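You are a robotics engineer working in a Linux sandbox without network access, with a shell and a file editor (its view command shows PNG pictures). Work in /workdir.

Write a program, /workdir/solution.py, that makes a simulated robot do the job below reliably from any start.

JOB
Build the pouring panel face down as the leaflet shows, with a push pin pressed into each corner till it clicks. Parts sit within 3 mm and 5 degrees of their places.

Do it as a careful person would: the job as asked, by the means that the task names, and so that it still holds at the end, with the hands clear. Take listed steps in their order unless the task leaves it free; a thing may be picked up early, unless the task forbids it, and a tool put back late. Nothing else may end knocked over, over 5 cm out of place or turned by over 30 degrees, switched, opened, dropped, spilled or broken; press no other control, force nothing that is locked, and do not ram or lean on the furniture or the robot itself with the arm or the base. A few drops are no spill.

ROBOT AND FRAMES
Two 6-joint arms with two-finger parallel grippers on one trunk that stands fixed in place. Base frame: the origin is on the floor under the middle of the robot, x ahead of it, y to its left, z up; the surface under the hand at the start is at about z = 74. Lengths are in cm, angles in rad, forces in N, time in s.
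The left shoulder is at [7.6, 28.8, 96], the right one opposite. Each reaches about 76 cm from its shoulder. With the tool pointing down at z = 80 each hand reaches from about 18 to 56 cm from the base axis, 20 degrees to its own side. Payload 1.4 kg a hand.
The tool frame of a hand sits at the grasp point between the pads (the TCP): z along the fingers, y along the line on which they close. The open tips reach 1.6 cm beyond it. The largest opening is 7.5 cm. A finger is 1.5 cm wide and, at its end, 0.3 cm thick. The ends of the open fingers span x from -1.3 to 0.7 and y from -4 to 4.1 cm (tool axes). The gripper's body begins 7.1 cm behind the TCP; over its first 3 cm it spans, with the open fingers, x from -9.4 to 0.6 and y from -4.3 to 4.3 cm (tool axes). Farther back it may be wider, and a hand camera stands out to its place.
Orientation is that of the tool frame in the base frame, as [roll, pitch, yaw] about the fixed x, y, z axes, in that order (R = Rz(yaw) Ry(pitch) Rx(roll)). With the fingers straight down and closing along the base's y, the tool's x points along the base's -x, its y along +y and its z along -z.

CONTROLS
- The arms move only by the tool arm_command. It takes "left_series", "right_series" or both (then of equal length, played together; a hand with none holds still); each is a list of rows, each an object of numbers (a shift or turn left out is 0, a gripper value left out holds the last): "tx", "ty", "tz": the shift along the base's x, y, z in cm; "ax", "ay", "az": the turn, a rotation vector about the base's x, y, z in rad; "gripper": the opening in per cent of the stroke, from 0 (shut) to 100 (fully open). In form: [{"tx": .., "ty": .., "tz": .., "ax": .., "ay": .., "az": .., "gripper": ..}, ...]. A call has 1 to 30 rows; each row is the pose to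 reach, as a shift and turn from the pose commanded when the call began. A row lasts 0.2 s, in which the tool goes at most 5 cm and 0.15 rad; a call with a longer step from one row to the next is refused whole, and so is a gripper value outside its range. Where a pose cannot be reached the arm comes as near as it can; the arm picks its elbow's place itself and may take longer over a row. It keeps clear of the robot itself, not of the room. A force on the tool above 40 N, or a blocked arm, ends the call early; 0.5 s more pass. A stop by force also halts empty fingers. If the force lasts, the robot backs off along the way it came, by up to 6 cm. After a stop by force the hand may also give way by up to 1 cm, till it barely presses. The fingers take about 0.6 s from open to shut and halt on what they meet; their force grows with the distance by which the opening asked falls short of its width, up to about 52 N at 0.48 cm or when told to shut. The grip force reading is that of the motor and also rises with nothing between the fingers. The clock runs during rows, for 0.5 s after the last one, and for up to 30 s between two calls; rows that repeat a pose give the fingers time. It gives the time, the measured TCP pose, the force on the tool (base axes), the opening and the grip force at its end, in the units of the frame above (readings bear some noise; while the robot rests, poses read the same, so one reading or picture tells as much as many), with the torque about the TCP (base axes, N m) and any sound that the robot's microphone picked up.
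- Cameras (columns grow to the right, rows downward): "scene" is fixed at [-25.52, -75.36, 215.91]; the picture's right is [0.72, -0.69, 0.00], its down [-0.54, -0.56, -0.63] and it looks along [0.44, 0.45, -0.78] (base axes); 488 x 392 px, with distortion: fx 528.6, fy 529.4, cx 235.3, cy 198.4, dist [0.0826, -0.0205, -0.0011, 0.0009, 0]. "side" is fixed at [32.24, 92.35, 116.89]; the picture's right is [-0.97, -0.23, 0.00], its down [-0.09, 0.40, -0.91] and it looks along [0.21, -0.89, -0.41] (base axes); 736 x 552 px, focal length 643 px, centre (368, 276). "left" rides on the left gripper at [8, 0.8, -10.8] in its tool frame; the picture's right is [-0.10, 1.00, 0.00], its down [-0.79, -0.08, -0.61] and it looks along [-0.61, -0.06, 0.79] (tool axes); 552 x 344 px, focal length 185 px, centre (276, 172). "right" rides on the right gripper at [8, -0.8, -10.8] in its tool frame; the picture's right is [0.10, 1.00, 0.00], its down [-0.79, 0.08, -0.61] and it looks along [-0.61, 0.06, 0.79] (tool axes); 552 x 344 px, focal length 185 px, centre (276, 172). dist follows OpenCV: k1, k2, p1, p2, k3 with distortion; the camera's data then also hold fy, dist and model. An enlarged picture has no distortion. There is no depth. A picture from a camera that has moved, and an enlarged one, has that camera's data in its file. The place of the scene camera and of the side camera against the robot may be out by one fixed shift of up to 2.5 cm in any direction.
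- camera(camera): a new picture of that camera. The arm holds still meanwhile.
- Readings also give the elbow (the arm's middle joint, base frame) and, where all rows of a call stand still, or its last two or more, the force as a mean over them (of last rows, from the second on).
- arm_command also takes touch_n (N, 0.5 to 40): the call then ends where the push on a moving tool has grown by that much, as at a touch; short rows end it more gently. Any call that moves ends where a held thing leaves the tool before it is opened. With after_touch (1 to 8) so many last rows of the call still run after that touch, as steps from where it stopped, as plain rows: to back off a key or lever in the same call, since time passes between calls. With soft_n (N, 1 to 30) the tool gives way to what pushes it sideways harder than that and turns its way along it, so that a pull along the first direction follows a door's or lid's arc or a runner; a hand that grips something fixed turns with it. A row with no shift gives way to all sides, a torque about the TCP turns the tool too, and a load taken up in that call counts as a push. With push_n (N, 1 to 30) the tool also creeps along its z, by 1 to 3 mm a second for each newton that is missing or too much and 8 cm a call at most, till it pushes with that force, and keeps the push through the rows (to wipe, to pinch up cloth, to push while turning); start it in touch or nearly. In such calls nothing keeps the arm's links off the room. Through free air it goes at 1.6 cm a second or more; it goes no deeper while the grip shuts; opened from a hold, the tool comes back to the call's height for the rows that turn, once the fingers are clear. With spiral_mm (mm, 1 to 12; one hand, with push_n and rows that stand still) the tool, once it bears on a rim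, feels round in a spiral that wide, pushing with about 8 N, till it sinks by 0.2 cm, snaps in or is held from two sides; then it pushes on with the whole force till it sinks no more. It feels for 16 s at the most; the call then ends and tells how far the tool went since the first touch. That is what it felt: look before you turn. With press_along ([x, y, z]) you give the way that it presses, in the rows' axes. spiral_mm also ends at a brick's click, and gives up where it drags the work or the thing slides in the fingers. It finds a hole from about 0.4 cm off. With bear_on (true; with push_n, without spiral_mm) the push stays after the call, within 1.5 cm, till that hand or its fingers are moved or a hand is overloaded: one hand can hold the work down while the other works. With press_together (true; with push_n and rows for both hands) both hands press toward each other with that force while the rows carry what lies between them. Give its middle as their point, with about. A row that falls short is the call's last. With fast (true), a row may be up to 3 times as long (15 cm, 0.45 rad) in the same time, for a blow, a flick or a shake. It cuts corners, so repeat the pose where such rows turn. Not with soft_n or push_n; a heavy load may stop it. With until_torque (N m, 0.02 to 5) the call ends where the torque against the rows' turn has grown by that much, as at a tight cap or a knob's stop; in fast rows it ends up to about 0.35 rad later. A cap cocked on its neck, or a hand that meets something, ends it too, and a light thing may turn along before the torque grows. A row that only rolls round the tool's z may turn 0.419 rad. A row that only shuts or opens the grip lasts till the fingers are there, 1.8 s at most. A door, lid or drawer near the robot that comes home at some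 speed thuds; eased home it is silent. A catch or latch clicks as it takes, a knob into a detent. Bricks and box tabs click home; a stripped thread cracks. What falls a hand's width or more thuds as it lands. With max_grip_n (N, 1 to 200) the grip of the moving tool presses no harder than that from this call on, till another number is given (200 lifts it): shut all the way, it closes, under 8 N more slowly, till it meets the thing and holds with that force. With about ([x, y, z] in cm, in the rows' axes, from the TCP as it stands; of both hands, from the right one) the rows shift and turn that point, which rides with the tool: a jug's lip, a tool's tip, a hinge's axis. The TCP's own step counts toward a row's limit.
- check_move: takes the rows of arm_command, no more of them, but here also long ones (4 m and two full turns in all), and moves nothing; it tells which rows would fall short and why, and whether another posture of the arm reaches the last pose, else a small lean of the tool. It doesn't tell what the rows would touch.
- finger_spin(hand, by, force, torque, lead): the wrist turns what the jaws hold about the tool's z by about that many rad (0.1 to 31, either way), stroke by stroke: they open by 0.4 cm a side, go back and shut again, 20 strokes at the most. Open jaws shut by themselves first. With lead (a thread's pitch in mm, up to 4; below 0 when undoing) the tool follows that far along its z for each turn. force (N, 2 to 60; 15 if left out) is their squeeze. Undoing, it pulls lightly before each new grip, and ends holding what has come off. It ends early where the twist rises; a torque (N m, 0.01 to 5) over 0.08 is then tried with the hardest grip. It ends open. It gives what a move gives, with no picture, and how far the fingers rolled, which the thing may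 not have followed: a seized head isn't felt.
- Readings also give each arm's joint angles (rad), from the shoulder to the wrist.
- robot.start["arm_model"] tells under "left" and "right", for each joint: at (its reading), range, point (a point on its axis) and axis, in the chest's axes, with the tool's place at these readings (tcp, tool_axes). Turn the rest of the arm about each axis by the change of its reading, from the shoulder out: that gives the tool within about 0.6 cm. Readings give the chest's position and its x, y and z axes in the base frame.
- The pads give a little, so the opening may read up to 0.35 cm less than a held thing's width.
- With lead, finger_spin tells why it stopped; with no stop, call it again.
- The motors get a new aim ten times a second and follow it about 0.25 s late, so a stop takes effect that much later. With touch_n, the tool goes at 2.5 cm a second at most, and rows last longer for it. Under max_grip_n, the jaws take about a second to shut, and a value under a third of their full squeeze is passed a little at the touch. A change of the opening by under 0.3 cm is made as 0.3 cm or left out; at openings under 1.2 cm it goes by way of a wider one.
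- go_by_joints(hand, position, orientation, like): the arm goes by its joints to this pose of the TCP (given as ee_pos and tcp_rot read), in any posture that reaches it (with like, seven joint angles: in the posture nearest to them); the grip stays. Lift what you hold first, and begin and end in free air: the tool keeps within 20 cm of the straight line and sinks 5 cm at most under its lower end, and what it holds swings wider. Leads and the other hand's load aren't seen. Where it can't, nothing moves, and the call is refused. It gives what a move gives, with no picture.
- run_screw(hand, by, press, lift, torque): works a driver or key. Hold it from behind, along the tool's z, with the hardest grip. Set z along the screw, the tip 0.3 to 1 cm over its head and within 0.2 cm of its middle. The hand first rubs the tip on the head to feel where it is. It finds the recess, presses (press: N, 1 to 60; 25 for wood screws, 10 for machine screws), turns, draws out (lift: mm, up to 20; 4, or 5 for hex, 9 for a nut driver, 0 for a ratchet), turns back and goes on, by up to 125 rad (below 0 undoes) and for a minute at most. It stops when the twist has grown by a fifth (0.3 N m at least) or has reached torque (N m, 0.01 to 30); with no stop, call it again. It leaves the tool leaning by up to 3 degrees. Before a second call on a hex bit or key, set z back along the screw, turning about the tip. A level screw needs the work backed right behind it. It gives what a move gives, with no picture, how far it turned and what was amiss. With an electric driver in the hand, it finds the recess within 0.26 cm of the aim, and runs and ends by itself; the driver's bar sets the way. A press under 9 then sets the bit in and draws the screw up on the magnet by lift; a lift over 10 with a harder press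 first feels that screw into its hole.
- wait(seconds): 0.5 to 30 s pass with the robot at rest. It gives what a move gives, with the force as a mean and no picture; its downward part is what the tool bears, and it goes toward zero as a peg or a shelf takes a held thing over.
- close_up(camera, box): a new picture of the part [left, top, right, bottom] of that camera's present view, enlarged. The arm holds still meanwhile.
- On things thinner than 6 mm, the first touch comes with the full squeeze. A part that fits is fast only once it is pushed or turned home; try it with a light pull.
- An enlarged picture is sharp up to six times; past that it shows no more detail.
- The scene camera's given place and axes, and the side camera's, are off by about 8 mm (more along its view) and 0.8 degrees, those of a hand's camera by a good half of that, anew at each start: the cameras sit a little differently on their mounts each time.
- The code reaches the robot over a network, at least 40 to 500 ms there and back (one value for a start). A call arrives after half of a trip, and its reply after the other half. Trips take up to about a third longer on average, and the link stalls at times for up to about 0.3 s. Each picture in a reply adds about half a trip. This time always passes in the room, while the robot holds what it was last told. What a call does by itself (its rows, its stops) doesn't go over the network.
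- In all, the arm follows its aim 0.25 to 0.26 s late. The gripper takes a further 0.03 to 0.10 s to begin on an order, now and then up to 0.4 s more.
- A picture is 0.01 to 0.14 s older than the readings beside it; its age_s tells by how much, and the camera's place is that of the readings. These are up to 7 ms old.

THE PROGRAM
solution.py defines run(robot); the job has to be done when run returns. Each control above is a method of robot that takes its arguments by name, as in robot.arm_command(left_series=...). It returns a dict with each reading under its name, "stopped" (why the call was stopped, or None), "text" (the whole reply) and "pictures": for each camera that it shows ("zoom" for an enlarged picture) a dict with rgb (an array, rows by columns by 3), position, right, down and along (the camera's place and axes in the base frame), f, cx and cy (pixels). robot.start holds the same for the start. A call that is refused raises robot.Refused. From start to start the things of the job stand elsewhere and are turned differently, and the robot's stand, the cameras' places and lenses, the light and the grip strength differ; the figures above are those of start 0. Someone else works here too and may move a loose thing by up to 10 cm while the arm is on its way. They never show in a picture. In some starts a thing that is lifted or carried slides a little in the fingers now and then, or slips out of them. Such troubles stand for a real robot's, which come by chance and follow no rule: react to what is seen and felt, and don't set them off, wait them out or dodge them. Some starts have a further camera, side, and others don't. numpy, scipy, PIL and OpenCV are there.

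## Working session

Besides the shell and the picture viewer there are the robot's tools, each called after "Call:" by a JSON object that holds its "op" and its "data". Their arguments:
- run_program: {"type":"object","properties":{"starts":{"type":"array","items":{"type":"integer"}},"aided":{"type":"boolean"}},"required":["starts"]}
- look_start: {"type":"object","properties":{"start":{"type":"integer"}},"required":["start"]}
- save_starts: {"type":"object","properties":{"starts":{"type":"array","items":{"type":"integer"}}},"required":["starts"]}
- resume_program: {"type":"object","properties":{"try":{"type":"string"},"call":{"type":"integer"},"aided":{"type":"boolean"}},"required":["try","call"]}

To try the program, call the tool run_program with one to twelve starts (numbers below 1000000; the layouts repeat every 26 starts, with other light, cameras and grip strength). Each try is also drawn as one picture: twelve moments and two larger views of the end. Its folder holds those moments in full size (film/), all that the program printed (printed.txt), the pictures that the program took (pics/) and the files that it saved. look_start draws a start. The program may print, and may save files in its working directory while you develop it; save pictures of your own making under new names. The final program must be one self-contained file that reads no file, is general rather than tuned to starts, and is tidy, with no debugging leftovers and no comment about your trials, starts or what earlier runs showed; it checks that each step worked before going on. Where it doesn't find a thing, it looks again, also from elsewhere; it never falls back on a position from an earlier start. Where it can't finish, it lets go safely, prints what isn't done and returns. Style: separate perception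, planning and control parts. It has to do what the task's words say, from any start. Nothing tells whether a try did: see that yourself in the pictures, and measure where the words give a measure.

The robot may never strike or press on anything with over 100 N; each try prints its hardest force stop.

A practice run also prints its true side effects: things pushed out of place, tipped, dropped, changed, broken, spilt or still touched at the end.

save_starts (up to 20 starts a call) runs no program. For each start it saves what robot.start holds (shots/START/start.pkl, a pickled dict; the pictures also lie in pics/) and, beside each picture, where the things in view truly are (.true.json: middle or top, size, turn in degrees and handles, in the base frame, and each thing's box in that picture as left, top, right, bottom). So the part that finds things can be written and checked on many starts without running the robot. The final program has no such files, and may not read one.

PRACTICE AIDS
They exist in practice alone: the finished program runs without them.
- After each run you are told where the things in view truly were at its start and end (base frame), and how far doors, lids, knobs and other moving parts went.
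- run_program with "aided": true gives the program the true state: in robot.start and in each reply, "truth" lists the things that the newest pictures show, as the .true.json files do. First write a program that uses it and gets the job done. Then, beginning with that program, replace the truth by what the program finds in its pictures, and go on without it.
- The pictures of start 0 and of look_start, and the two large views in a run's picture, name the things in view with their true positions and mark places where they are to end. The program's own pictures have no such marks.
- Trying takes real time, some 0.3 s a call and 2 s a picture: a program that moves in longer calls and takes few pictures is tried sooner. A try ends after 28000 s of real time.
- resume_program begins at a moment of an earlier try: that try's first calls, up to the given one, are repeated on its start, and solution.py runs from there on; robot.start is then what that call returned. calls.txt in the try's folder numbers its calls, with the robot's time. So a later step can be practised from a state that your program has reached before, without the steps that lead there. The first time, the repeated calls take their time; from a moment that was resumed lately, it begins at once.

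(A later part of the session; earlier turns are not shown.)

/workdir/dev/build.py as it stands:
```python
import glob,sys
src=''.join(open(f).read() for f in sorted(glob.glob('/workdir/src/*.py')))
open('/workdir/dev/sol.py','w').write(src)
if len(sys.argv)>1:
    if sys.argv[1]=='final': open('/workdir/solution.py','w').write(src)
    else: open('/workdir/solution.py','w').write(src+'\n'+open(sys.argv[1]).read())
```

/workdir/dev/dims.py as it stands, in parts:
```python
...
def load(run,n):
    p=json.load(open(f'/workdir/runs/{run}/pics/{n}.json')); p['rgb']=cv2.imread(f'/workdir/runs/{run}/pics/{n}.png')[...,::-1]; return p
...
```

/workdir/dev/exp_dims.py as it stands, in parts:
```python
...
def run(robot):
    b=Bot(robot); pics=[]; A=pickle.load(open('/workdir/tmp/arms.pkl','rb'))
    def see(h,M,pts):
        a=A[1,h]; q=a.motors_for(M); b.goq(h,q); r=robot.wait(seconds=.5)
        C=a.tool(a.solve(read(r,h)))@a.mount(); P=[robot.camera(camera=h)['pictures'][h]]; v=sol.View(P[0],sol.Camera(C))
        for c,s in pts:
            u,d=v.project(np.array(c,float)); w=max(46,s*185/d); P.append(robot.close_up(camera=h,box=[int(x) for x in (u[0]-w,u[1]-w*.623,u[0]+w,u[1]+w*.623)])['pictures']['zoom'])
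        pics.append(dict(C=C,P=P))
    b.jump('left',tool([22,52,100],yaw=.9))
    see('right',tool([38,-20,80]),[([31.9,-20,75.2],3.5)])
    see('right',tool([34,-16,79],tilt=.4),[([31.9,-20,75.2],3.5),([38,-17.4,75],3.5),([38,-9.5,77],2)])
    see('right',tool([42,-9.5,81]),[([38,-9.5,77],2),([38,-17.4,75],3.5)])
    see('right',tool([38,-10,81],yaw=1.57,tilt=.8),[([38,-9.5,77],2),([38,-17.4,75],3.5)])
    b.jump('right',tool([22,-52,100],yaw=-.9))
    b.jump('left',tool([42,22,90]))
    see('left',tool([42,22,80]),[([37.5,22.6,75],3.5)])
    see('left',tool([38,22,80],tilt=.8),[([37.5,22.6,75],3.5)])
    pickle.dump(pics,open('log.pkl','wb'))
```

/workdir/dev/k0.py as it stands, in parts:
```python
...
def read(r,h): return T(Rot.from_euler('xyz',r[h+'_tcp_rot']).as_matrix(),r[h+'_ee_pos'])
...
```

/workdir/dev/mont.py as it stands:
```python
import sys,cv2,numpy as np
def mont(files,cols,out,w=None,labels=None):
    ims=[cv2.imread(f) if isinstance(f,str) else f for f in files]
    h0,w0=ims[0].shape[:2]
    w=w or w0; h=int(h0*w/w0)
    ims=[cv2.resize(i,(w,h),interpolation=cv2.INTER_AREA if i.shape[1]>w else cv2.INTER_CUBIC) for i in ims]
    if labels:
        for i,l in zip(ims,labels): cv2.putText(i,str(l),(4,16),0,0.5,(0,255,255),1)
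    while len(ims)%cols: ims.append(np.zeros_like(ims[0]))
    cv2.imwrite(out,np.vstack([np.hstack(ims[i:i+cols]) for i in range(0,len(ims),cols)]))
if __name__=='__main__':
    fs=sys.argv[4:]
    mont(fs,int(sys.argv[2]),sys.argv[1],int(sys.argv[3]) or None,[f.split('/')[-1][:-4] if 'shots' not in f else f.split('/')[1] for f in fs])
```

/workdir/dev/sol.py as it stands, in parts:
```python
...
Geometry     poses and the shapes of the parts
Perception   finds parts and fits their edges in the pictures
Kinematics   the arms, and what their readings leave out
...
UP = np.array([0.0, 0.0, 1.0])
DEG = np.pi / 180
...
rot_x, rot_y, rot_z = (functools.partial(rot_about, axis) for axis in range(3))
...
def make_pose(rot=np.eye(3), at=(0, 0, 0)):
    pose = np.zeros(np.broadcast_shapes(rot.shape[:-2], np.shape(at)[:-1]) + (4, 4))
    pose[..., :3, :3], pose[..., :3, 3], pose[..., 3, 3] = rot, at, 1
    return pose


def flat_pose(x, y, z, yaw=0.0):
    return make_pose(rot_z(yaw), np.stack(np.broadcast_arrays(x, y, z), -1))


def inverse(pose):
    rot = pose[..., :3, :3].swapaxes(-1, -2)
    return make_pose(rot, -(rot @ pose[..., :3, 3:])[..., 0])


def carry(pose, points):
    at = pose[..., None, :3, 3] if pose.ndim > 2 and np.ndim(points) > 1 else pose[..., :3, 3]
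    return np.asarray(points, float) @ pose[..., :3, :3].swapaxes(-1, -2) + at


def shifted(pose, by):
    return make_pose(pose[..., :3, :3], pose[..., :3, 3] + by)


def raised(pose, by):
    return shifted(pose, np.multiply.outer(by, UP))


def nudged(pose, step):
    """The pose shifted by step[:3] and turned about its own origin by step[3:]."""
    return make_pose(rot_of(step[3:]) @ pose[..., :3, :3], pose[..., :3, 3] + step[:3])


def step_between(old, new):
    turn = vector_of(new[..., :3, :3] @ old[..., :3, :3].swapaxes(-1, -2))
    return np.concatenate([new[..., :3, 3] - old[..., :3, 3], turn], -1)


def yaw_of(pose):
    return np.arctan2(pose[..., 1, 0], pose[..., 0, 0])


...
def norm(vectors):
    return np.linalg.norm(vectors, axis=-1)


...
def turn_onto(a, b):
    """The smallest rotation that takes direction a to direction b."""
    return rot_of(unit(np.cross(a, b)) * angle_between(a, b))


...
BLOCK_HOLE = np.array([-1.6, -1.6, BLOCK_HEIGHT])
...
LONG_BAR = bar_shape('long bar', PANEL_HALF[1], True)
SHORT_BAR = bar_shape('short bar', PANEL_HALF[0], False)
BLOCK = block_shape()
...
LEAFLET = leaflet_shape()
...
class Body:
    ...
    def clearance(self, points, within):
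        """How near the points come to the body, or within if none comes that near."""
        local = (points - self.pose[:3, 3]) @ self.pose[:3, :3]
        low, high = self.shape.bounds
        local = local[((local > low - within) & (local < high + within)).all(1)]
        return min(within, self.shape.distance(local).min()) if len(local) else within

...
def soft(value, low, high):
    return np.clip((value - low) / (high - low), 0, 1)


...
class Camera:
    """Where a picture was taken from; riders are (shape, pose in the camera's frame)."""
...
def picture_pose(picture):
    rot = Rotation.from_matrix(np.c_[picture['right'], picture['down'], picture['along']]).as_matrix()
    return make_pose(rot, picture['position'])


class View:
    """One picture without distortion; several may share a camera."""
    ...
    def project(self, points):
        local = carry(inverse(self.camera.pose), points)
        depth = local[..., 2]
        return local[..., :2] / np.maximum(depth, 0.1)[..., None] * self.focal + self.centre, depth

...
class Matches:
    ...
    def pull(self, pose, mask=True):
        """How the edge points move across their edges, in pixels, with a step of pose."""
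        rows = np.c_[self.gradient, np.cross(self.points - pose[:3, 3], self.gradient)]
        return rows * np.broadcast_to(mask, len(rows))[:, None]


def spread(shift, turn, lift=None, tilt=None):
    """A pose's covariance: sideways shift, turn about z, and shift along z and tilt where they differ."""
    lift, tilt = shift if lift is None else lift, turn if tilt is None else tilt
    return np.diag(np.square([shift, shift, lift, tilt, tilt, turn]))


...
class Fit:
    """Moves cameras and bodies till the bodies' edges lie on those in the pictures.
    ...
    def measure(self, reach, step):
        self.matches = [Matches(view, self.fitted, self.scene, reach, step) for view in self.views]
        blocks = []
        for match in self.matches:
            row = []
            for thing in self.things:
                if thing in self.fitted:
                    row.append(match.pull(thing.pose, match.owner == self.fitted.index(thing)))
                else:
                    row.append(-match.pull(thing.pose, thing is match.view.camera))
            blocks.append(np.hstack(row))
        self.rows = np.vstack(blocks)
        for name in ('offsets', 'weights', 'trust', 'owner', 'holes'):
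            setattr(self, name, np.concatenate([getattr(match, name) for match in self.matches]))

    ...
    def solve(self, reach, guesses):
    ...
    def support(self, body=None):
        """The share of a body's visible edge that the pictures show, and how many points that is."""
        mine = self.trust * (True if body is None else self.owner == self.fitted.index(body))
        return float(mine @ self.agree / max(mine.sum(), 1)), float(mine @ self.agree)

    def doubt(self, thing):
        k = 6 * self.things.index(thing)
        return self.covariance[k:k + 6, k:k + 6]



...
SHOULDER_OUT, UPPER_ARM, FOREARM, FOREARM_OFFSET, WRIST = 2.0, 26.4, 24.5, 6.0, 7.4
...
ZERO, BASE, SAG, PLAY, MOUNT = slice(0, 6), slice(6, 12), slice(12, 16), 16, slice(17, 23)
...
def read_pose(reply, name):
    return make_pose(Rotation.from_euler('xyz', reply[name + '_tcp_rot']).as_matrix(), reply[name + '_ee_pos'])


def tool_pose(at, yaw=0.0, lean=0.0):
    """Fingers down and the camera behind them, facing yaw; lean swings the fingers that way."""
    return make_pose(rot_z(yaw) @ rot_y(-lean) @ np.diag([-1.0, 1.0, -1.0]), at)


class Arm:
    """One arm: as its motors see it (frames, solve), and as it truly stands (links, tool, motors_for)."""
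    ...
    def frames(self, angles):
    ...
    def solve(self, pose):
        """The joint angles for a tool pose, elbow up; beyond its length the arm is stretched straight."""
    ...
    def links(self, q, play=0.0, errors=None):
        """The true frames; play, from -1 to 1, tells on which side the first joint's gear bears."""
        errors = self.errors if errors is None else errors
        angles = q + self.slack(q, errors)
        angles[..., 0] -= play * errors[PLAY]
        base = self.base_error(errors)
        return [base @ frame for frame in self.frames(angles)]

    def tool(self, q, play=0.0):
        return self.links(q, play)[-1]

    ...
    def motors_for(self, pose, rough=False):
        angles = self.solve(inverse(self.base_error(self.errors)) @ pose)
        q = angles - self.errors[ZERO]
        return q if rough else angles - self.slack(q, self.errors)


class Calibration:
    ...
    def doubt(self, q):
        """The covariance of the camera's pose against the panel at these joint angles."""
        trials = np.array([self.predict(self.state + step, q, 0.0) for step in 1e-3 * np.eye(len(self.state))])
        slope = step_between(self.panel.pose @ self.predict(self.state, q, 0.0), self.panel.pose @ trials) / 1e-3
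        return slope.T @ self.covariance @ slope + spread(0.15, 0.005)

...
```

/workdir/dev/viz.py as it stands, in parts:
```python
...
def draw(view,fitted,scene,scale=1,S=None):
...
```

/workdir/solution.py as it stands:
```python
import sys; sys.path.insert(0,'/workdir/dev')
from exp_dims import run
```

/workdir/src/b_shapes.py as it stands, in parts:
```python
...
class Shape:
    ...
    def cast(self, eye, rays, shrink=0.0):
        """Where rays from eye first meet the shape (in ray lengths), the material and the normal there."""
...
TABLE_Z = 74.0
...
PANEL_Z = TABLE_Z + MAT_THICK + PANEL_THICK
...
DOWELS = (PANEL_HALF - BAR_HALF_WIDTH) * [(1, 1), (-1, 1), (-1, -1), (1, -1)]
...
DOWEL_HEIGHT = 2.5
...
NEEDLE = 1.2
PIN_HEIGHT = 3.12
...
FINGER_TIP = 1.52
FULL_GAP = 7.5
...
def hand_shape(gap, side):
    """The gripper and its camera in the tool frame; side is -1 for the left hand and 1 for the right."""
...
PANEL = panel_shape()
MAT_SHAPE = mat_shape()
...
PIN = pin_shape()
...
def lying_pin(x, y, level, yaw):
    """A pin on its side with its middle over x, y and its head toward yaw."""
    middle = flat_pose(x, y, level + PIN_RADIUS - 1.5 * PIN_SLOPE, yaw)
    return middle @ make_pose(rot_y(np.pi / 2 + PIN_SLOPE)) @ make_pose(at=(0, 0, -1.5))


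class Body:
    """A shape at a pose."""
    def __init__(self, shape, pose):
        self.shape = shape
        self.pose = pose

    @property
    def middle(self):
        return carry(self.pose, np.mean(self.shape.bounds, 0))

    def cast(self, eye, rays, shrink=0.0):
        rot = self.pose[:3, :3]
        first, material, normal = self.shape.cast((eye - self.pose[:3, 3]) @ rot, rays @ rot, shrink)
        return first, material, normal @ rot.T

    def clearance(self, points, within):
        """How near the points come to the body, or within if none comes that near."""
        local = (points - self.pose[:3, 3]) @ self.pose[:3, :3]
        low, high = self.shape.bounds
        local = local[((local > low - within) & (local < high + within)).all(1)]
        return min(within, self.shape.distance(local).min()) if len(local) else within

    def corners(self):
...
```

```bash
cd /workdir; python3 - <<'E'
s=open('src/b_shapes.py').read()
s=s.replace('''        self.shape = shape
        self.pose = pose

    @property
    def middle''','''        self.shape = shape
        self.base = None    # the body that this one rides on
        self.pose = pose

    @property
    def pose(self):
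        return self.local if self.base is None else self.base.pose @ self.local

    @pose.setter
    def pose(self, pose):
        self.local = pose if self.base is None else inverse(self.base.pose) @ pose

    def ride_on(self, base):
        pose = self.pose
        self.base = base
        self.pose = pose

    @property
    def middle''')
s=s.replace('''        rot = self.pose[:3, :3]
        first, material, normal = self.shape.cast((eye - self.pose[:3, 3]) @ rot, rays @ rot, shrink)
''','''        pose = self.pose
        rot = pose[:3, :3]
        first, material, normal = self.shape.cast((eye - pose[:3, 3]) @ rot, rays @ rot, shrink)
''').replace('''        local = (points - self.pose[:3, 3]) @ self.pose[:3, :3]
''','''        pose = self.pose
        local = (points - pose[:3, 3]) @ pose[:3, :3]
''')
open('src/b_shapes.py','w').write(s)
s=open('src/c_fit.py').read()
s=s.replace('''                if thing in self.fitted:
                    row.append(match.pull(thing.pose, match.owner == self.fitted.index(thing)))
                else:
                    row.append(-match.pull(thing.pose, thing is match.view.camera))
''','''                if isinstance(thing, Camera):
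                    row.append(-match.pull(thing.pose, thing is match.view.camera))
                else:
                    moves = np.array([body is thing or (body.base is thing and body not in self.things)
                                      for body in self.fitted])
                    row.append(match.pull(thing.pose, moves[match.owner]))
''')
open('src/c_fit.py','w').write(s)
E
cat > src/g_control.py <<'E'


# ================================================================== control

class Trouble(Exception):
    """A step did not go as planned."""


class Hand:
    """Moves one arm and its fingers, and takes pictures with its camera."""

    ROW_KEYS = ('tx', 'ty', 'tz', 'ax', 'ay', 'az')

    def __init__(self, robot, name):
        self.robot, self.name = robot, name
        self.arm = Arm(name, robot.start)
        self.q = self.aim = self.goal = self.arm.solve(read_pose(robot.start, name))
        self.play = 0.0
        self.gain = 1.0
        self.load = None
        self.note(robot.start)
        picture = robot.start['pictures'][name]
        self.lens = dict(picture, rgb=np.zeros_like(picture['rgb']))

    def note(self, reply):
        q = self.arm.solve(read_pose(reply, self.name))
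        self.play = float(np.clip(self.play + (q[0] - self.q[0]) / self.arm.errors[PLAY], -1, 1))
        self.q, self.reply = q, reply
        self.gap = reply[self.name + '_finger_gap']
        self.pose = self.arm.tool(q, self.play)

    def send(self, aims, gap=None, **options):
        """Plays one row for each set of joint angles."""
        for begin in range(0, len(aims), 30):
            chunk = np.array(aims[begin:begin + 30])
            steps = step_between(self.arm.frames(self.aim)[-1], self.arm.frames(chunk)[-1])
            rows = [dict(zip(self.ROW_KEYS, map(float, step))) for step in steps]
            if gap is not None:
                rows[0]['gripper'] = float(np.clip(100 * gap / FULL_GAP, 0, 100))
            self.note(self.robot.arm_command(**{self.name + '_series': rows}, **options))
            self.aim = chunk[-1]
            if self.reply['stopped']:
                self.aim = self.goal = self.q
                raise Trouble(f'the {self.name} arm was stopped: {self.reply["stopped"]}')

    def follow(self, path, pace=1.0, rest=2, keep_trim=False, **options):
        """Runs along joint angles, easing in and out. The trim is what the aim needs beyond the goal."""
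        trim = (self.aim - self.goal) * keep_trim
        corners = np.vstack([self.aim, np.array(path) + trim])
        fine = np.vstack([np.linspace(a, b, 12, endpoint=False) for a, b in zip(corners, corners[1:])] + [corners[-1]])
        poses = self.arm.frames(fine)[-1]
        steps = step_between(poses[:-1], poses[1:])
        effort = np.max([norm(steps[:, :3]) / 4, norm(steps[:, 3:]) / 0.12, np.abs(np.diff(fine, axis=0)).max(1) / 0.12], 0)
        done = np.r_[0, np.cumsum(effort / pace + 1e-9)]
        count = int(done[-1]) + 1 + 2 * (done[-1] > 1.5)
        speed = np.minimum(np.minimum(np.arange(count), np.arange(count)[::-1]) + 1, 3)
        times = np.r_[np.cumsum(speed) / speed.sum(), np.ones(rest)] * done[-1]
        self.goal = np.array(path[-1])
        self.send(np.array([np.interp(times, done, joint) for joint in fine.T]).T, **options)

    def slide(self, pose, pace=0.4, keep_trim=True, **options):
        """Takes the tool straight to a pose."""
        start = self.arm.tool(self.goal)
        step = step_between(start, pose)
        count = int(max(norm(step[:3]), norm(step[3:]) * 10)) + 1
        poses = np.array([nudged(start, step * (k + 1) / count) for k in range(count)])
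        self.follow(self.arm.motors_for(poses), pace, keep_trim=keep_trim, **options)

    def miss(self, pose, points):
        """Where points of the tool frame are, less where they would be at pose."""
        return carry(self.pose, points) - carry(pose, points)

    def settle(self, pose, points=((0, 0, 0),), within=0.08, tries=6):
        """Makes up for the joints' friction, till the points are that near their places."""
        self.goal = self.arm.motors_for(pose)
        for _ in range(tries):
            if norm(self.miss(pose, points) * (1, 1, 0.6)).max() < within:
                return True
            error = self.goal - self.q
            error[0] += self.play * self.arm.errors[PLAY]
            self.send([self.aim + np.clip(0.6 * error, -0.02, 0.02)] * 3)
        return False

    def grip(self, gap, force=200):
        self.send([self.aim] * 4, gap=gap, max_grip_n=force)

    def camera(self):
        mount = self.arm.mount()
        return Camera(self.pose @ mount, [(hand_shape(round(self.gap + 0.1, 1), self.arm.side), inverse(mount))])

    def look(self, points=None, camera=None, margin=1.0):
        """A picture; with points, enlarged to the part of the view that holds them and a margin."""
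        camera = camera or self.camera()
        if points is None:
            return View(self.robot.camera(camera=self.name)['pictures'][self.name], camera, self.gain)
        whole = View(self.lens, camera)
        pixels, depth = whole.project(np.atleast_2d(points))
        pixels = np.clip(pixels, 0, whole.size)
        low, high = pixels.min(0), pixels.max(0)
        share = np.clip(((high - low + 2 * margin * whole.focal / max(depth.min(), 8)) / whole.size).max(), 1 / 6, 1)
        corner = np.clip((low + high - share * whole.size) / 2, 0, (1 - share) * whole.size)
        box = [int(v) for v in (*corner, *(corner + share * whole.size))]
        return View(self.robot.close_up(camera=self.name, box=box)['pictures']['zoom'], camera, self.gain)
E
cat > dev/xp.py <<'E'
"""helpers for experiments"""
import sys; sys.path.insert(0,'/workdir/dev')
from sol import *
import sol,pickle,viz,time
from mont import mont
np.set_printoptions(suppress=True,linewidth=200,precision=2)
IMS=[]
def show(view,fitted,scene,label=''):
    im=viz.draw(view,fitted,scene); im=cv2.resize(im,(552,344)); cv2.putText(im,str(label),(4,16),0,.5,(0,255,255),1); IMS.append(im)
def save(name='m.png',cols=3): mont(list(IMS),cols,name,460)
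def hands(robot,start):
    A=pickle.load(open('/workdir/tmp/arms.pkl','rb')); H={}
    for n in ('left','right'):
        H[n]=h=Hand(robot,n); h.arm.errors=A[start,n].errors; h.note(robot.start)
    return H
def park(h): h.follow([h.arm.solve(tool_pose([22,-52*h.arm.side,100],-.9*h.arm.side))])
def go(h,M,**k): h.follow([h.arm.motors_for(M)],**k)
def side(robot,pt,w=4,cam='side',label=''):
    p=robot.start['pictures'][cam] if cam in robot.start.get('pictures',{}) else robot.camera(camera=cam)['pictures'][cam]
    v=View(p,Camera(picture_pose(p))); u,d=v.project(np.array(pt,float)); s=max(w*v.focal/d,v.size[0]/24)
    b=np.r_[np.clip(u-[s,s*.623],0,v.size-1),np.clip(u+[s,s*.623],0,v.size-1)]
    z=robot.close_up(camera=cam,box=[int(x) for x in b])['pictures']['zoom']; im=cv2.resize(z['rgb'][...,::-1].copy(),(552,344)); cv2.putText(im,str(label),(4,16),0,.5,(0,255,255),1); IMS.append(im)
def rep(h,tag=''):
    r=h.reply; extra=[l for l in r['text'].split('\n') if not l.startswith(('left_','right_','clock','chest'))]
    print(tag,'pos',h.pose[:3,3],'gap',h.gap,'grip',r[h.name+'_finger_force'],'F',r[h.name+'_force'],'lag',(h.aim-h.q)*1000,extra)
E
cat > dev/exp_pin.py <<'E'
from xp import *
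def inhand(h,pin,scene,cov,label):
    v=h.look(pin.corners(),margin=1); f=Fit([v],[pin],scene,{pin:cov},reach=30,guesses=100); show(v,[pin],scene,label)
    g=inverse(h.pose)@pin.pose; print(label,'support',f.support(),'head in tool',carry(g,[0,0,2.85]),'axis',g[:3,2],np.degrees(np.arctan2(g[0,2],-g[2,2]))); return g
def run(robot):
  try:
    H=hands(robot,1); park(H['left']); h=H['right']
    panel=Body(PANEL,flat_pose(47,2,PANEL_Z)); mat=Body(MAT_SHAPE,flat_pose(47,2,TABLE_Z)); pin=Body(PIN,lying_pin(31.95,-19.4,74,99*DEG)); scene=[panel,mat,pin]
    def grasp():
        G=tool_pose([0,0,0],yaw_of(pin.pose@make_pose(rot_y(-np.pi/2)))+np.pi,45*DEG)
        return shifted(G,carry(pin.pose,[0,0,2.85])-G[:3,:3]@[.15,0,1.0])
    go(h,raised(grasp(),7),gap=4.5)
    v=h.look(pin.corners()); f=Fit([v],[pin],scene,{pin:spread(.6,.08,.1,.01)},reach=40,guesses=100); show(v,[pin],scene,'hover'); print(f.support(),pin.middle)
    h.slide(raised(grasp(),1.5)); h.settle(raised(grasp(),1.5)); rep(h,'above')
    v=h.look(pin.corners()); f=Fit([v],[pin],scene,{pin:spread(.2,.03,.1,.01)},reach=20,guesses=100); show(v,[pin],scene,'low'); print(f.support(),pin.middle)
    G=grasp(); h.slide(G); print(h.miss(G,[[0,0,0]])); print(h.settle(G),h.miss(G,[[0,0,0]])); side(robot,pin.middle,8)
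    h.grip(0,20); rep(h,'gripped'); g=inhand(h,pin,scene,spread(.2,.1),'gripped')
    h.slide(raised(G,10)); pin.pose=h.pose@g; g=inhand(h,pin,scene,spread(.2,.1),'lifted'); rep(h)
    def target(z):
        top=carry(panel.pose,[*DOWELS[2],DOWEL_HEIGHT]); R=tool_pose([0,0,0],-90*DEG,-50*DEG)[:3,:3]; R=turn_onto(R@g[:3,2],UP)@R
        return make_pose(R,top+z*UP-R@carry(g,[0,0,-NEEDLE]))
    go(h,target(6)); 
    for z in (2.5,.5):
        h.slide(target(z)); h.settle(target(z)); pin.pose=h.pose@g; g=inhand(h,pin,scene,spread(.1,.05),f'at {z}')
        cam=h.camera(); vs=[h.look(panel.corners(),cam),h.look(carry(panel.pose,[*DOWELS[2],DOWEL_HEIGHT]),cam,4)]
        f=Fit(vs,[panel],scene,{panel:spread(.2,.005)},reach=12,guesses=50); print('panel',f.support(),panel.pose[:3,3]); show(vs[0],[panel],scene); show(vs[1],[panel,pin],scene)
    tip=[carry(g,[0,0,-NEEDLE])]
    h.slide(target(.3)); print(h.settle(target(.3),tip),h.miss(target(.3),tip)); side(robot,pin.middle,8,label='before')
    for z in (0,-.3,-.6,-.9,-1.2,-1.8,-2.4):
        h.slide(target(z)); print(z,h.miss(target(0),tip)); rep(h)
    pin.pose=h.pose@g; g=inhand(h,pin,scene,spread(.2,.05),'in'); side(robot,pin.middle,8,label='in')
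    h.grip(4); rep(h,'open'); h.slide(raised(h.pose,6),keep_trim=False); side(robot,pin.middle,8,label='released')
    top=carry(panel.pose,[*DOWELS[2],DOWEL_HEIGHT]); go(h,tool_pose(top+[0,0,9],0,.3),gap=0)
    v=h.look(pin.corners()); f=Fit([v],[pin],scene,{pin:spread(.3,.05)},reach=30,guesses=100); show(v,[pin],scene,'stands'); print(f.support(),pin.pose[:3,3]-top,pin.pose[:3,2])
    head=carry(pin.pose,[0,0,PIN_HEIGHT]); M=tool_pose(head+[.14,0,FINGER_TIP+.5]); h.slide(M); h.settle(M)
    for z in (.5,1,1.5,2,3,4,5,6):
        h.slide(raised(M,-z)); rep(h,f'press {z}')
    side(robot,pin.middle,8,label='pressed'); h.slide(raised(M,4))
  finally: save(cols=4)
E
echo 'import sys; sys.path.insert(0,"/workdir/dev")
from exp_pin import run' > solution.py; python3 dev/build.py
```

```text
(no output)
```

Call:
{"op": "run_program", "data": {"starts": [1]}}

```text
start 1: the program ran to its end; ended at 129 s after 83 calls; force stops 0; side effects: none; picture: runs/010_start1/film.png
truly, at the start (base frame, cm): long bar middle [48.4, 22.4, 75.0], turned -1.0 degrees; short bar middle [46.9, -17.4, 75.0], turned 0.0 degrees; long bar middle [51.5, 27.5, 75.0], turned 4.0 degrees; short bar middle [45.7, -40.9, 75.0], turned 173.0 degrees; corner block middle [33.3, 48.3, 74.9], turned 162.0 degrees; corner block middle [42.6, 38.5, 74.9], turned 29.0 degrees; corner block middle [36.9, -29.3, 74.9], turned -94.0 degrees; corner block middle [46.3, -23.4, 74.9], turned 91.0 degrees; blue push pin middle [64.7, -9.6, 75.2], turned 160.0 degrees; blue push pin middle [31.9, -20.0, 75.2], turned 172.0 degrees; blue push pin middle [55.0, -26.6, 75.2], turned -48.0 degrees; blue push pin middle [65.9, -35.1, 75.2], turned 6.0 degrees; birch panel middle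 [47.0, 2.0, 75.9], turned -90.0 degrees
truly, at the end (base frame, cm): long bar middle [48.4, 22.4, 75.0], turned -1.0 degrees; short bar middle [47.0, -17.6, 75.0], turned -6.0 degrees; long bar middle [51.5, 27.5, 75.0], turned 4.0 degrees; short bar middle [45.7, -40.9, 75.0], turned 173.0 degrees; corner block middle [33.3, 48.3, 74.9], turned 162.0 degrees; corner block middle [42.6, 38.5, 74.9], turned 29.0 degrees; corner block middle [36.9, -29.3, 74.9], turned -94.0 degrees; corner block middle [46.7, -23.4, 74.9], turned 93.0 degrees; blue push pin middle [64.7, -9.6, 75.2], turned 160.0 degrees; blue push pin middle [43.9, -13.7, 75.3], turned 10.0 degrees; blue push pin middle [55.0, -26.6, 75.2], turned -48.0 degrees; blue push pin middle [65.9, -35.1, 75.2], turned 6.0 degrees; birch panel middle [46.9, 2.0, 75.9], turned -90.0 degrees
1.9 grip 16.5 F [-2.9, 0.0, 1.6] lag [ 187.43 -310.59   72.45  132.72  335.66  408.96] ["right joints allow a turn about the tool's z of: [0.175, -4.014]"]
-1.8 [[ 1.14  0.33 -0.75]]
 pos [ 38.82 -10.45  80.83] gap 1.9 grip 16.8 F [-2.0, -0.7, 1.2] lag [ 185.69 -310.72   78.4   129.49  335.37  407.23] ["right joints allow a turn about the tool's z of: [0.175, -4.014]"]
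-2.4 [[ 1.25  0.39 -1.25]]
 pos [ 38.94 -10.38  80.33] gap 1.9 grip 16.5 F [-1.6, -0.6, 2.7] lag [ 184.11 -309.93   85.95  119.01  334.99  406.44] ["right joints allow a turn about the tool's z of: [0.175, -4.014]"]
in support (0.10117414722150095, 16.481268582382505) head in tool [0.54 0.03 1.14] axis [ 0.73  0.06 -0.68] 46.81157814722359
open pos [ 38.95 -10.34  80.25] gap 3.99 grip 0.1 F [-2.3, -1.8, 0.4] lag [ 181.62 -310.     84.28  124.77  329.1   403.24] ["right joints allow a turn about the tool's z of: [0.175, -4.014]"]
(0.0, 0.0) [ 1.21  0.53 -0.08] [-0.11 -0.06  0.99]
press 0.5 pos [39.45 -9.56 79.25] gap 0.0 grip 43.4 F [3.0, 1.2, 0.2] lag [  67.23 -305.49  314.62 -262.14   64.57  255.25] ["right joints allow a turn about the tool's z of: [1.571, -2.618]"]
press 1 pos [39.57 -9.5  79.03] gap 0.0 grip 43.3 F [1.5, -1.2, -0.1] lag [  66.98 -298.76  317.72 -264.31   64.25  256.77] ["right joints allow a turn about the tool's z of: [1.571, -2.618]"]
press 1.5 pos [39.76 -9.37 78.93] gap 0.0 grip 44.2 F [0.8, -0.6, 0.9] lag [  68.14 -288.63  320.36 -264.57   65.1   257.63] ["right joints allow a turn about the tool's z of: [1.571, -2.618]"]
press 2 pos [39.8  -9.35 78.52] gap 0.0 grip 43.5 F [0.3, -0.8, 2.3] lag [  68.47 -288.9   326.11 -270.11   65.24  255.97] ["right joints allow a turn about the tool's z of: [1.571, -2.618]"]
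press 3 pos [39.79 -9.36 77.51] gap 0.0 grip 43.6 F [0.0, -0.6, 2.3] lag [  68.73 -293.13  335.46 -279.7    65.05  256.33] ["right joints allow a turn about the tool's z of: [1.571, -2.618]"]
press 4 pos [39.92 -9.29 76.59] gap 0.0 grip 43.7 F [-0.5, 1.2, 1.5] lag [  69.1  -294.1   345.3  -285.42   64.7   256.61] ["right joints allow a turn about the tool's z of: [1.571, -2.618]"]
press 5 pos [39.98 -9.26 76.42] gap 0.0 grip 44.1 F [-2.0, -2.1, 4.6] lag [  69.33 -275.79  351.07 -305.04   64.86  256.74] ["right joints allow a turn about the tool's z of: [1.571, -2.618]"]
press 6 pos [40.01 -9.24 76.34] gap 0.0 grip 43.7 F [-2.3, -2.1, 8.4] lag [  69.34 -258.2   361.3  -332.87   64.86  256.75] ["right joints allow a turn about the tool's z of: [1.571, -2.618]"]
```

```bash
cd /workdir; cut -c1-220 runs/010_start1/printed.txt | head -24; head -12 runs/010_start1/calls.txt
```

```text
(0.5702419352127168, 128.874677358074) [ 31.9  -20.07  75.04]
above pos [ 30.9  -18.19  77.82] gap 4.48 grip 0.1 F [-0.7, -0.9, 1.0] lag [159.81 159.09 -21.25  69.81 148.54 423.05] ['right hand out of reach, approached as far as the arm can: row 1 (row 1: joint 6 at its end (1 is a
(0.47602547338080137, 108.15298755211806) [ 31.97 -20.11  75.08]
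[[-0.61 -0.49  0.75]]
False [[-0.8  -0.52  0.22]]
gripped pos [ 30.65 -18.25  75.91] gap 1.94 grip 16.7 F [0.2, -0.4, 1.0] lag [197.98 226.47 -92.62 175.86 127.61 536.39] ["right joints allow a turn about the tool's z of: [0.0, -4.189]"]
gripped support (0.0307355791063065, 5.52933068122454) head in tool [0.29 0.83 0.85] axis [ 0.73  0.24 -0.64] 48.57147096390346
lifted support (0.1787311718512473, 27.917809043164826) head in tool [0.31 0.1  0.98] axis [ 0.76  0.14 -0.64] 49.7699264976742
 pos [ 30.83 -18.08  79.24] gap 1.94 grip 16.7 F [0.8, 0.0, -2.4] lag [ 196.56   53.05 -142.7   378.98  127.61  535.76] ['right hand out of reach, approached as far as the arm can: row 5 (row 5: joint 6 at its end (1 is 
at 2.5 support (0.1118346642304926, 17.770528146225274) head in tool [ 0.51 -0.03  1.1 ] axis [ 0.79  0.06 -0.61] 52.43408970222217
panel (0.6647440266057844, 186.1283274496196) [47.05  1.91 74.77]
at 0.5 support (0.11804845188176392, 18.875947455894053) head in tool [ 0.54 -0.08  1.1 ] axis [ 0.76  0.06 -0.65] 49.573149316304786
panel (0.7649036411615721, 212.64321224291703) [47.01  1.97 74.67]
False [[0.25 0.12 0.02]]
0 [[0.47 0.15 0.39]]
 pos [ 38.2  -10.61  81.98] gap 1.9 grip 16.6 F [-1.1, -0.9, -0.5] lag [ 189.2  -322.8    61.02  141.75  336.03  414.19] ["right joints allow a turn about the tool's z of: [0.175, -4.014]"]
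-0.3 [[0.64 0.18 0.43]]
 pos [ 38.33 -10.59  82.02] gap 1.9 grip 16.8 F [-1.9, -1.2, 1.5] lag [ 188.98 -312.91   61.97  139.24  336.55  413.89] ["right joints allow a turn about the tool's z of: [0.175, -4.014]"]
-0.6 [[0.79 0.2  0.24]]
 pos [ 38.47 -10.57  81.83] gap 1.9 grip 16.1 F [-2.1, -0.9, 0.7] lag [ 188.15 -310.62   64.02  140.46  335.88  409.95] ["right joints allow a turn about the tool's z of: [0.175, -4.014]"]
-0.9 [[1.04 0.25 0.03]]
 pos [ 38.71 -10.52  81.62] gap 1.9 grip 16.5 F [-2.4, -0.3, 1.9] lag [ 187.74 -312.76   74.57  133.3   336.02  410.07] ["right joints allow a turn about the tool's z of: [0.175, -4.014]"]
-1.2 [[ 0.98  0.25 -0.24]]
 pos [ 38.66 -10.52  81.35] gap 1.9 grip 16.5 F [-2.9, 0.0, 1.6] lag [ 187.43 -310.59   72.45  132.72  335.66  408.96] ["right joints allow a turn about the tool's z of: [0.175, -4.014]"]
1 3.2 s arm_command
2 7.4 s arm_command
3 7.8 s close_up
4 10.7 s arm_command
5 12.2 s arm_command
6 13.3 s arm_command
7 14.7 s arm_command
8 15.8 s arm_command
9 17.3 s arm_command
10 18.4 s arm_command
11 18.7 s close_up
12 20.7 s arm_command
```

View /workdir/runs/010_start1/m.png

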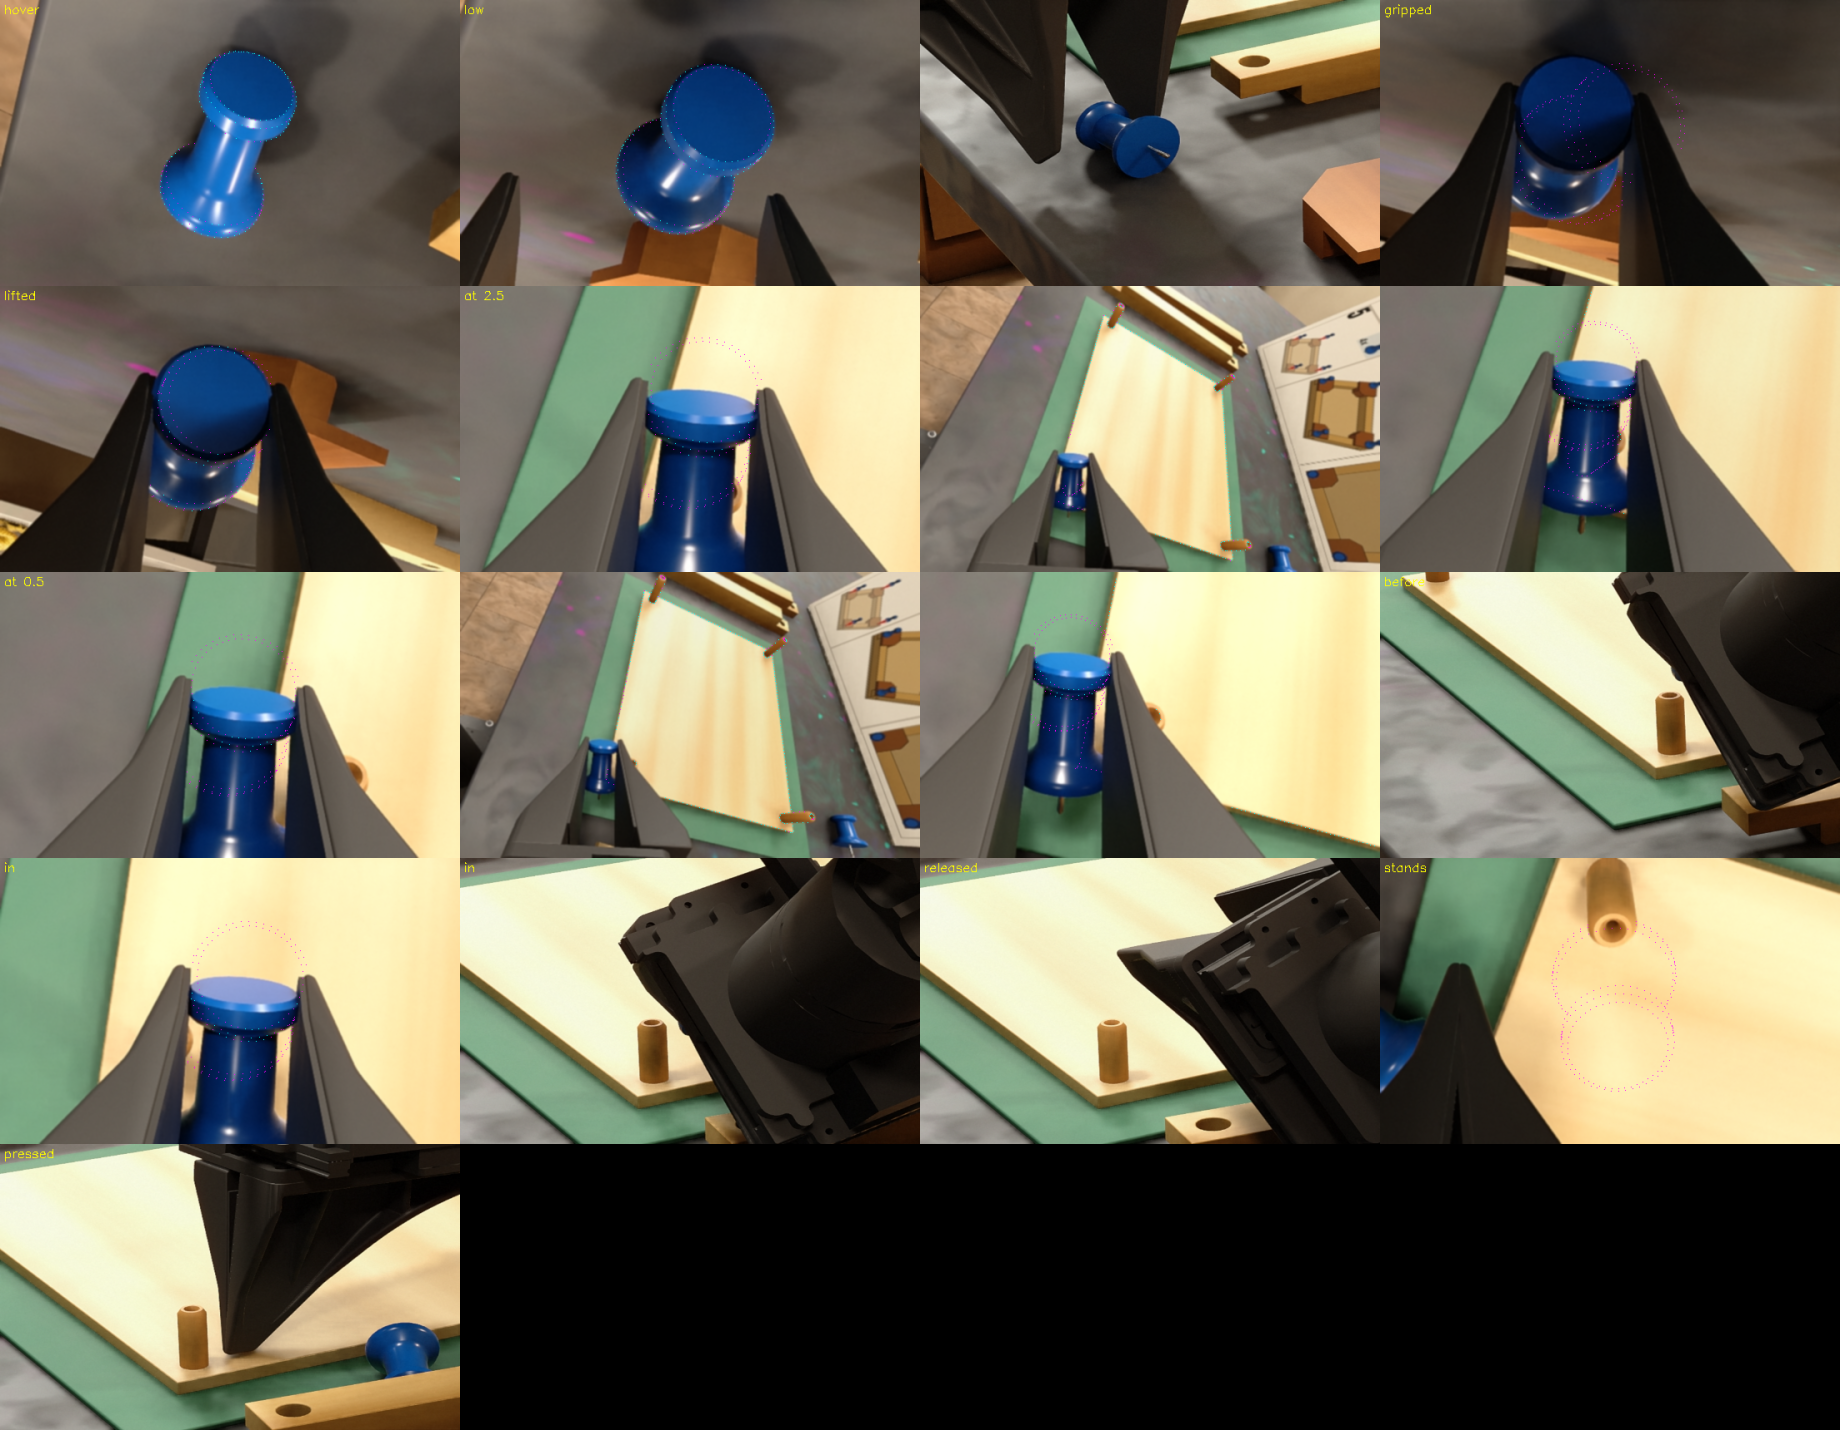

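```bash
cd /workdir; export OMP_NUM_THREADS=1 OPENBLAS_NUM_THREADS=1; cat > src/f_plan.py <<'E'


# ================================================================= planning

def strain(arm, poses):
    """How awkward each tool pose is for the arm; infinite where it is out of reach."""
    q = arm.motors_for(poses, rough=True)
    low, high = np.maximum(arm.low, (-1.9, -0.6, 0.42, -9, -9, -9)), np.minimum(arm.high, (1.9, 9, 2.7, 9, 9, 9))
    room = np.minimum(q - low, high - q)
    cost = (soft(room, 0.35, 0) ** 2).sum(-1)
    return np.where(room.min(-1) > 0.06, cost, np.inf)


def arm_balls(links):
    """Middles and radii of balls that cover the arm behind the fingers."""
    shoulder, elbow, wrist, knuckle, flange, tool = links[1:]
    balls = [(shoulder, (0, 0, z), 5.0) for z in (13, 20, 26)]
    balls += [(elbow, (-FOREARM_OFFSET, 0, z), 4.2) for z in (3, 10, 17, 24)]
    balls += [(wrist, (0, 0, 4), 3.8), (knuckle, (0, 0, 0), 3.5), (knuckle, (-4.5, 0, 0), 3.5), (flange, (0, 0, 4.5), 3.2),
              (tool, (2, 0, -12.4), 1.2), (tool, (5.5, 0, -12.4), 1.2)]
    return np.stack([carry(frame, at) for frame, at, _ in balls], -2), np.array([radius for *_, radius in balls])
E
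python3 dev/build.py; cat > tmp/t.py <<'E'
import sys; sys.path.insert(0,'/workdir/dev')
from sol import *
import pickle,time
D=pickle.load(open(f'shots/1/start.pkl','rb')); arms=[Arm(n,D) for n in('left','right')]
print([np.round(a.frames(np.array([0,.4,1.4,1.3,1.57,0]))[4],2) for a in arms][1])
def frame(px,py):
    P=flat_pose(px,py,PANEL_Z); B=[Body(PANEL,P),Body(MAT_SHAPE,flat_pose(px,py,74))]
    for s in(-1,1): B+=[Body(LONG_BAR,P@flat_pose(s*8.95,0,0,np.pi/2)),Body(SHORT_BAR,P@flat_pose(0,s*11.5,0))]
    for k,d in enumerate(DOWELS): B.append(Body(BLOCK,P@flat_pose(*d,2.5,np.pi+k*np.pi/2)@make_pose(at=-BLOCK_HOLE)))
    B.append(Body(LEAFLET,flat_pose(px+24,py+5,74)))
    return P,B
for px,py in ((37,12),(42,2),(42,17),(47,2),(47,7),(47,17),(52,2),(52,17)):
    P,B=frame(px,py); out=[]
    for k,d in enumerate(DOWELS):
        top=carry(P,[*d,2.5+2.85+.5]); row=''
        for lean in (-55,-50,-45,0,20,35,50,55,60):
            n=0
            for a in arms:
                M=tool_pose([0,0,0],np.arange(0,360,10)*DEG,lean*DEG); M=shifted(M,top-M[:,:3,:3]@[.15,0,1.0])
                ok=np.isfinite(strain(a,M)+strain(a,raised(M,3)))
                for m in M[ok]:
                    pts=carry(m,hand_shape(3.5,a.side).skin); c,r=arm_balls(a.links(a.motors_for(m)))
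                    if pts[:,2].min()>74.5 and (c[:,2]-r).min()>77.5 and min(b.clearance(pts,1) for b in B)>.5: n+=1
            row+=f'{n:3d}'
        out.append(row)
    print(px,py,' | '.join(out))
E
python3 tmp/t.py
```

```text
[[-1.0000e+00 -0.0000e+00  4.0000e-02  4.3800e+01]
 [ 0.0000e+00  1.0000e+00  0.0000e+00 -3.0000e+01]
 [-4.0000e-02  0.0000e+00 -1.0000e+00  1.1319e+02]
 [ 0.0000e+00  0.0000e+00  0.0000e+00  1.0000e+00]]
37 12   5  9 11 24 23 21 25 25 26 |  12 20 21 25 22 19 17 16 16 |  16 21 24 48 44 40 36 28 20 |   4 12 12 19 40 36 35 34 32
42 2   5  6  6 16 23 21 27 28 29 |  14 20 21 32 40 37 27 25 23 |  17 20 22 40 44 40 30 28 25 |   4  8 10 12 21 26 30 30 29
42 17   4  7  8 24 22 21 19 18 17 |   8 15 16 25 22 13 15 16 14 |  14 19 21 48 44 41 37 30 28 |   4  9  9  7 18 28 30 31 30
47 2   4  5  5  3 15 16 23 24 25 |  10 14 17 24 33 35 32 28 25 |  13 16 17 31 41 37 35 32 29 |   4  4  4  0 11 15 24 25 26
47 7   4  5  6  6 18 17 17 20 22 |  10 14 16 25 23 31 25 24 24 |  12 16 17 47 44 41 37 36 34 |   2  3  3  0  0 19 26 26 26
47 17   3  6  6 10 20 18 17 17 17 |   8 13 15 24 22 20 17 17 16 |  12 16 17 41 44 39 36 35 34 |   2  2  2  0  4 19 25 26 26
52 2   2  2  2  0  0 12 14 17 20 |   9 13 12 24 22 31 31 31 31 |   8 12 12 24 32 36 34 33 32 |   2  2  2  0  0  9 17 19 21
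52 17   2  4  4  0  7 14 15 15 15 |   7 11 11 24 22 20 18 18 18 |   9 13 14 30 40 38 34 34 33 |   1  0  0  0  0  8 20 21 22
```

```bash
cd /workdir; grep -o "right hand out of reach.*" runs/010_start1/printed.txt | head -1 | cut -c1-600; cat > dev/exp_pin.py <<'E'
from xp import *
def inhand(h,pin,scene,cov,label,draw=True):
    v=h.look(pin.corners(),margin=1.5); f=Fit([v],[pin],scene,{pin:cov},reach=30,guesses=100)
    if draw: show(v,[pin],scene,label)
    g=inverse(h.pose)@pin.pose; print(label,'support',np.array(f.support()),'head in tool',carry(g,[0,0,2.85]),'axis',g[:3,2],round(np.degrees(np.arctan2(g[0,2],-g[2,2])),1),'sd',np.sqrt(np.diag(f.doubt(pin)))*[10,10,10,57,57,57]); return g
def ok(h,M):
    assert np.isfinite(strain(h.arm,M)),h.arm.motors_for(M); return M
def run(robot):
  try:
    H=hands(robot,1); park(H['left']); h=H['right']
    panel=Body(PANEL,flat_pose(47,2,PANEL_Z)); mat=Body(MAT_SHAPE,flat_pose(47,2,TABLE_Z)); pin=Body(PIN,lying_pin(31.95,-19.4,74,99*DEG)); scene=[panel,mat,pin]
    def grasp():
        G=tool_pose([0,0,0],yaw_of(pin.pose@make_pose(rot_y(-np.pi/2))),-35*DEG)
        return ok(h,shifted(G,carry(pin.pose,[0,0,2.85])-G[:3,:3]@[-.15,0,.8]))
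    go(h,raised(grasp(),7),gap=4.5)
    v=h.look(pin.corners()); f=Fit([v],[pin],scene,{pin:spread(.6,.08,.1,.01)},reach=40,guesses=100); print(f.support(),pin.middle)
    h.slide(raised(grasp(),1.5)); h.settle(raised(grasp(),1.5)); rep(h,'above')
    v=h.look(pin.corners()); f=Fit([v],[pin],scene,{pin:spread(.2,.03,.1,.01)},reach=20,guesses=100); show(v,[pin],scene,'low'); print(f.support(),pin.middle)
    G=grasp(); h.slide(G); print(h.miss(G,[[0,0,0]])); print(h.settle(G),h.miss(G,[[0,0,0]])); side(robot,pin.middle,8)
    h.grip(0,30); rep(h,'gripped'); g=inhand(h,pin,scene,spread(.2,.1),'gripped',0)
    h.slide(raised(G,12)); pin.pose=h.pose@g; g=inhand(h,pin,scene,spread(.2,.1),'lifted'); rep(h)
    def target(z):
        top=carry(panel.pose,[*DOWELS[2],DOWEL_HEIGHT]); R=tool_pose([0,0,0],0*DEG,60*DEG)[:3,:3]; R=turn_onto(R@g[:3,2],UP)@R
        return ok(h,make_pose(R,top+z*UP-R@carry(g,[0,0,-NEEDLE])))
    go(h,target(8)); 
    for z in (3,.5):
        h.slide(target(z)); h.settle(target(z)); pin.pose=h.pose@g; g=inhand(h,pin,scene,spread(.1,.05),f'at {z}',0)
        cam=h.camera(); vs=[h.look(panel.corners(),cam),h.look(carry(panel.pose,[*DOWELS[2],DOWEL_HEIGHT]),cam,4)]
        f=Fit(vs,[panel],scene,{panel:spread(.2,.005)},reach=12,guesses=50); print('panel',f.support(),panel.pose[:3,3]); show(vs[0],[panel],scene); show(vs[1],[panel,pin],scene)
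    tip=[carry(g,[0,0,-NEEDLE])]
    h.slide(target(.3)); print(h.settle(target(.3),tip),h.miss(target(.3),tip))
    for z in (0,-.3,-.6,-.9,-1.2,-1.8,-2.4):
        h.slide(target(z)); print(z,h.miss(target(0),tip)); rep(h)
        if z in (0,-.6,-1.2,-2.4): pin.pose=h.pose@g; inhand(h,pin,scene,spread(.2,.05),f'in {z}')
    h.grip(4); rep(h,'open'); h.slide(shifted(h.pose,-4*h.pose[:3,2]+3*UP),keep_trim=False); side(robot,pin.middle,8,label='released')
    top=carry(panel.pose,[*DOWELS[2],DOWEL_HEIGHT]); go(h,tool_pose(top+[0,0,9],0,.3),gap=0)
    v=h.look(pin.corners()); f=Fit([v],[pin],scene,{pin:spread(.3,.05)},reach=30,guesses=100); show(v,[pin],scene,'stands'); print(f.support(),pin.pose[:3,3]-top,pin.pose[:3,2])
    head=carry(pin.pose,[0,0,PIN_HEIGHT]); M=tool_pose(head+[.14,0,FINGER_TIP+.5]); h.slide(M); h.settle(M)
    for z in (.5,1,1.5,2,3,4,5,6):
        h.slide(raised(M,-z)); rep(h,f'press {z}')
    side(robot,pin.middle,8,label='pressed'); h.slide(raised(M,4))
  finally: save(cols=4)
E
sed -i "s/mont(list(IMS),cols,name,460)/mont(list(IMS),cols,name,1400\/\/cols)/; s/if not l.startswith(('left_','right_','clock','chest'))\]/if not l.startswith(('left_','right_','clock','chest')) and 'allow a turn' not in l]/" dev/xp.py
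```

```text
right hand out of reach, approached as far as the arm can: row 1 (row 1: joint 6 at its end (1 is at the shoulder); short by 0.4 cm and 0.035 rad)', "right joints allow a turn about the tool's z of: [0.0, -4.189]"]
```

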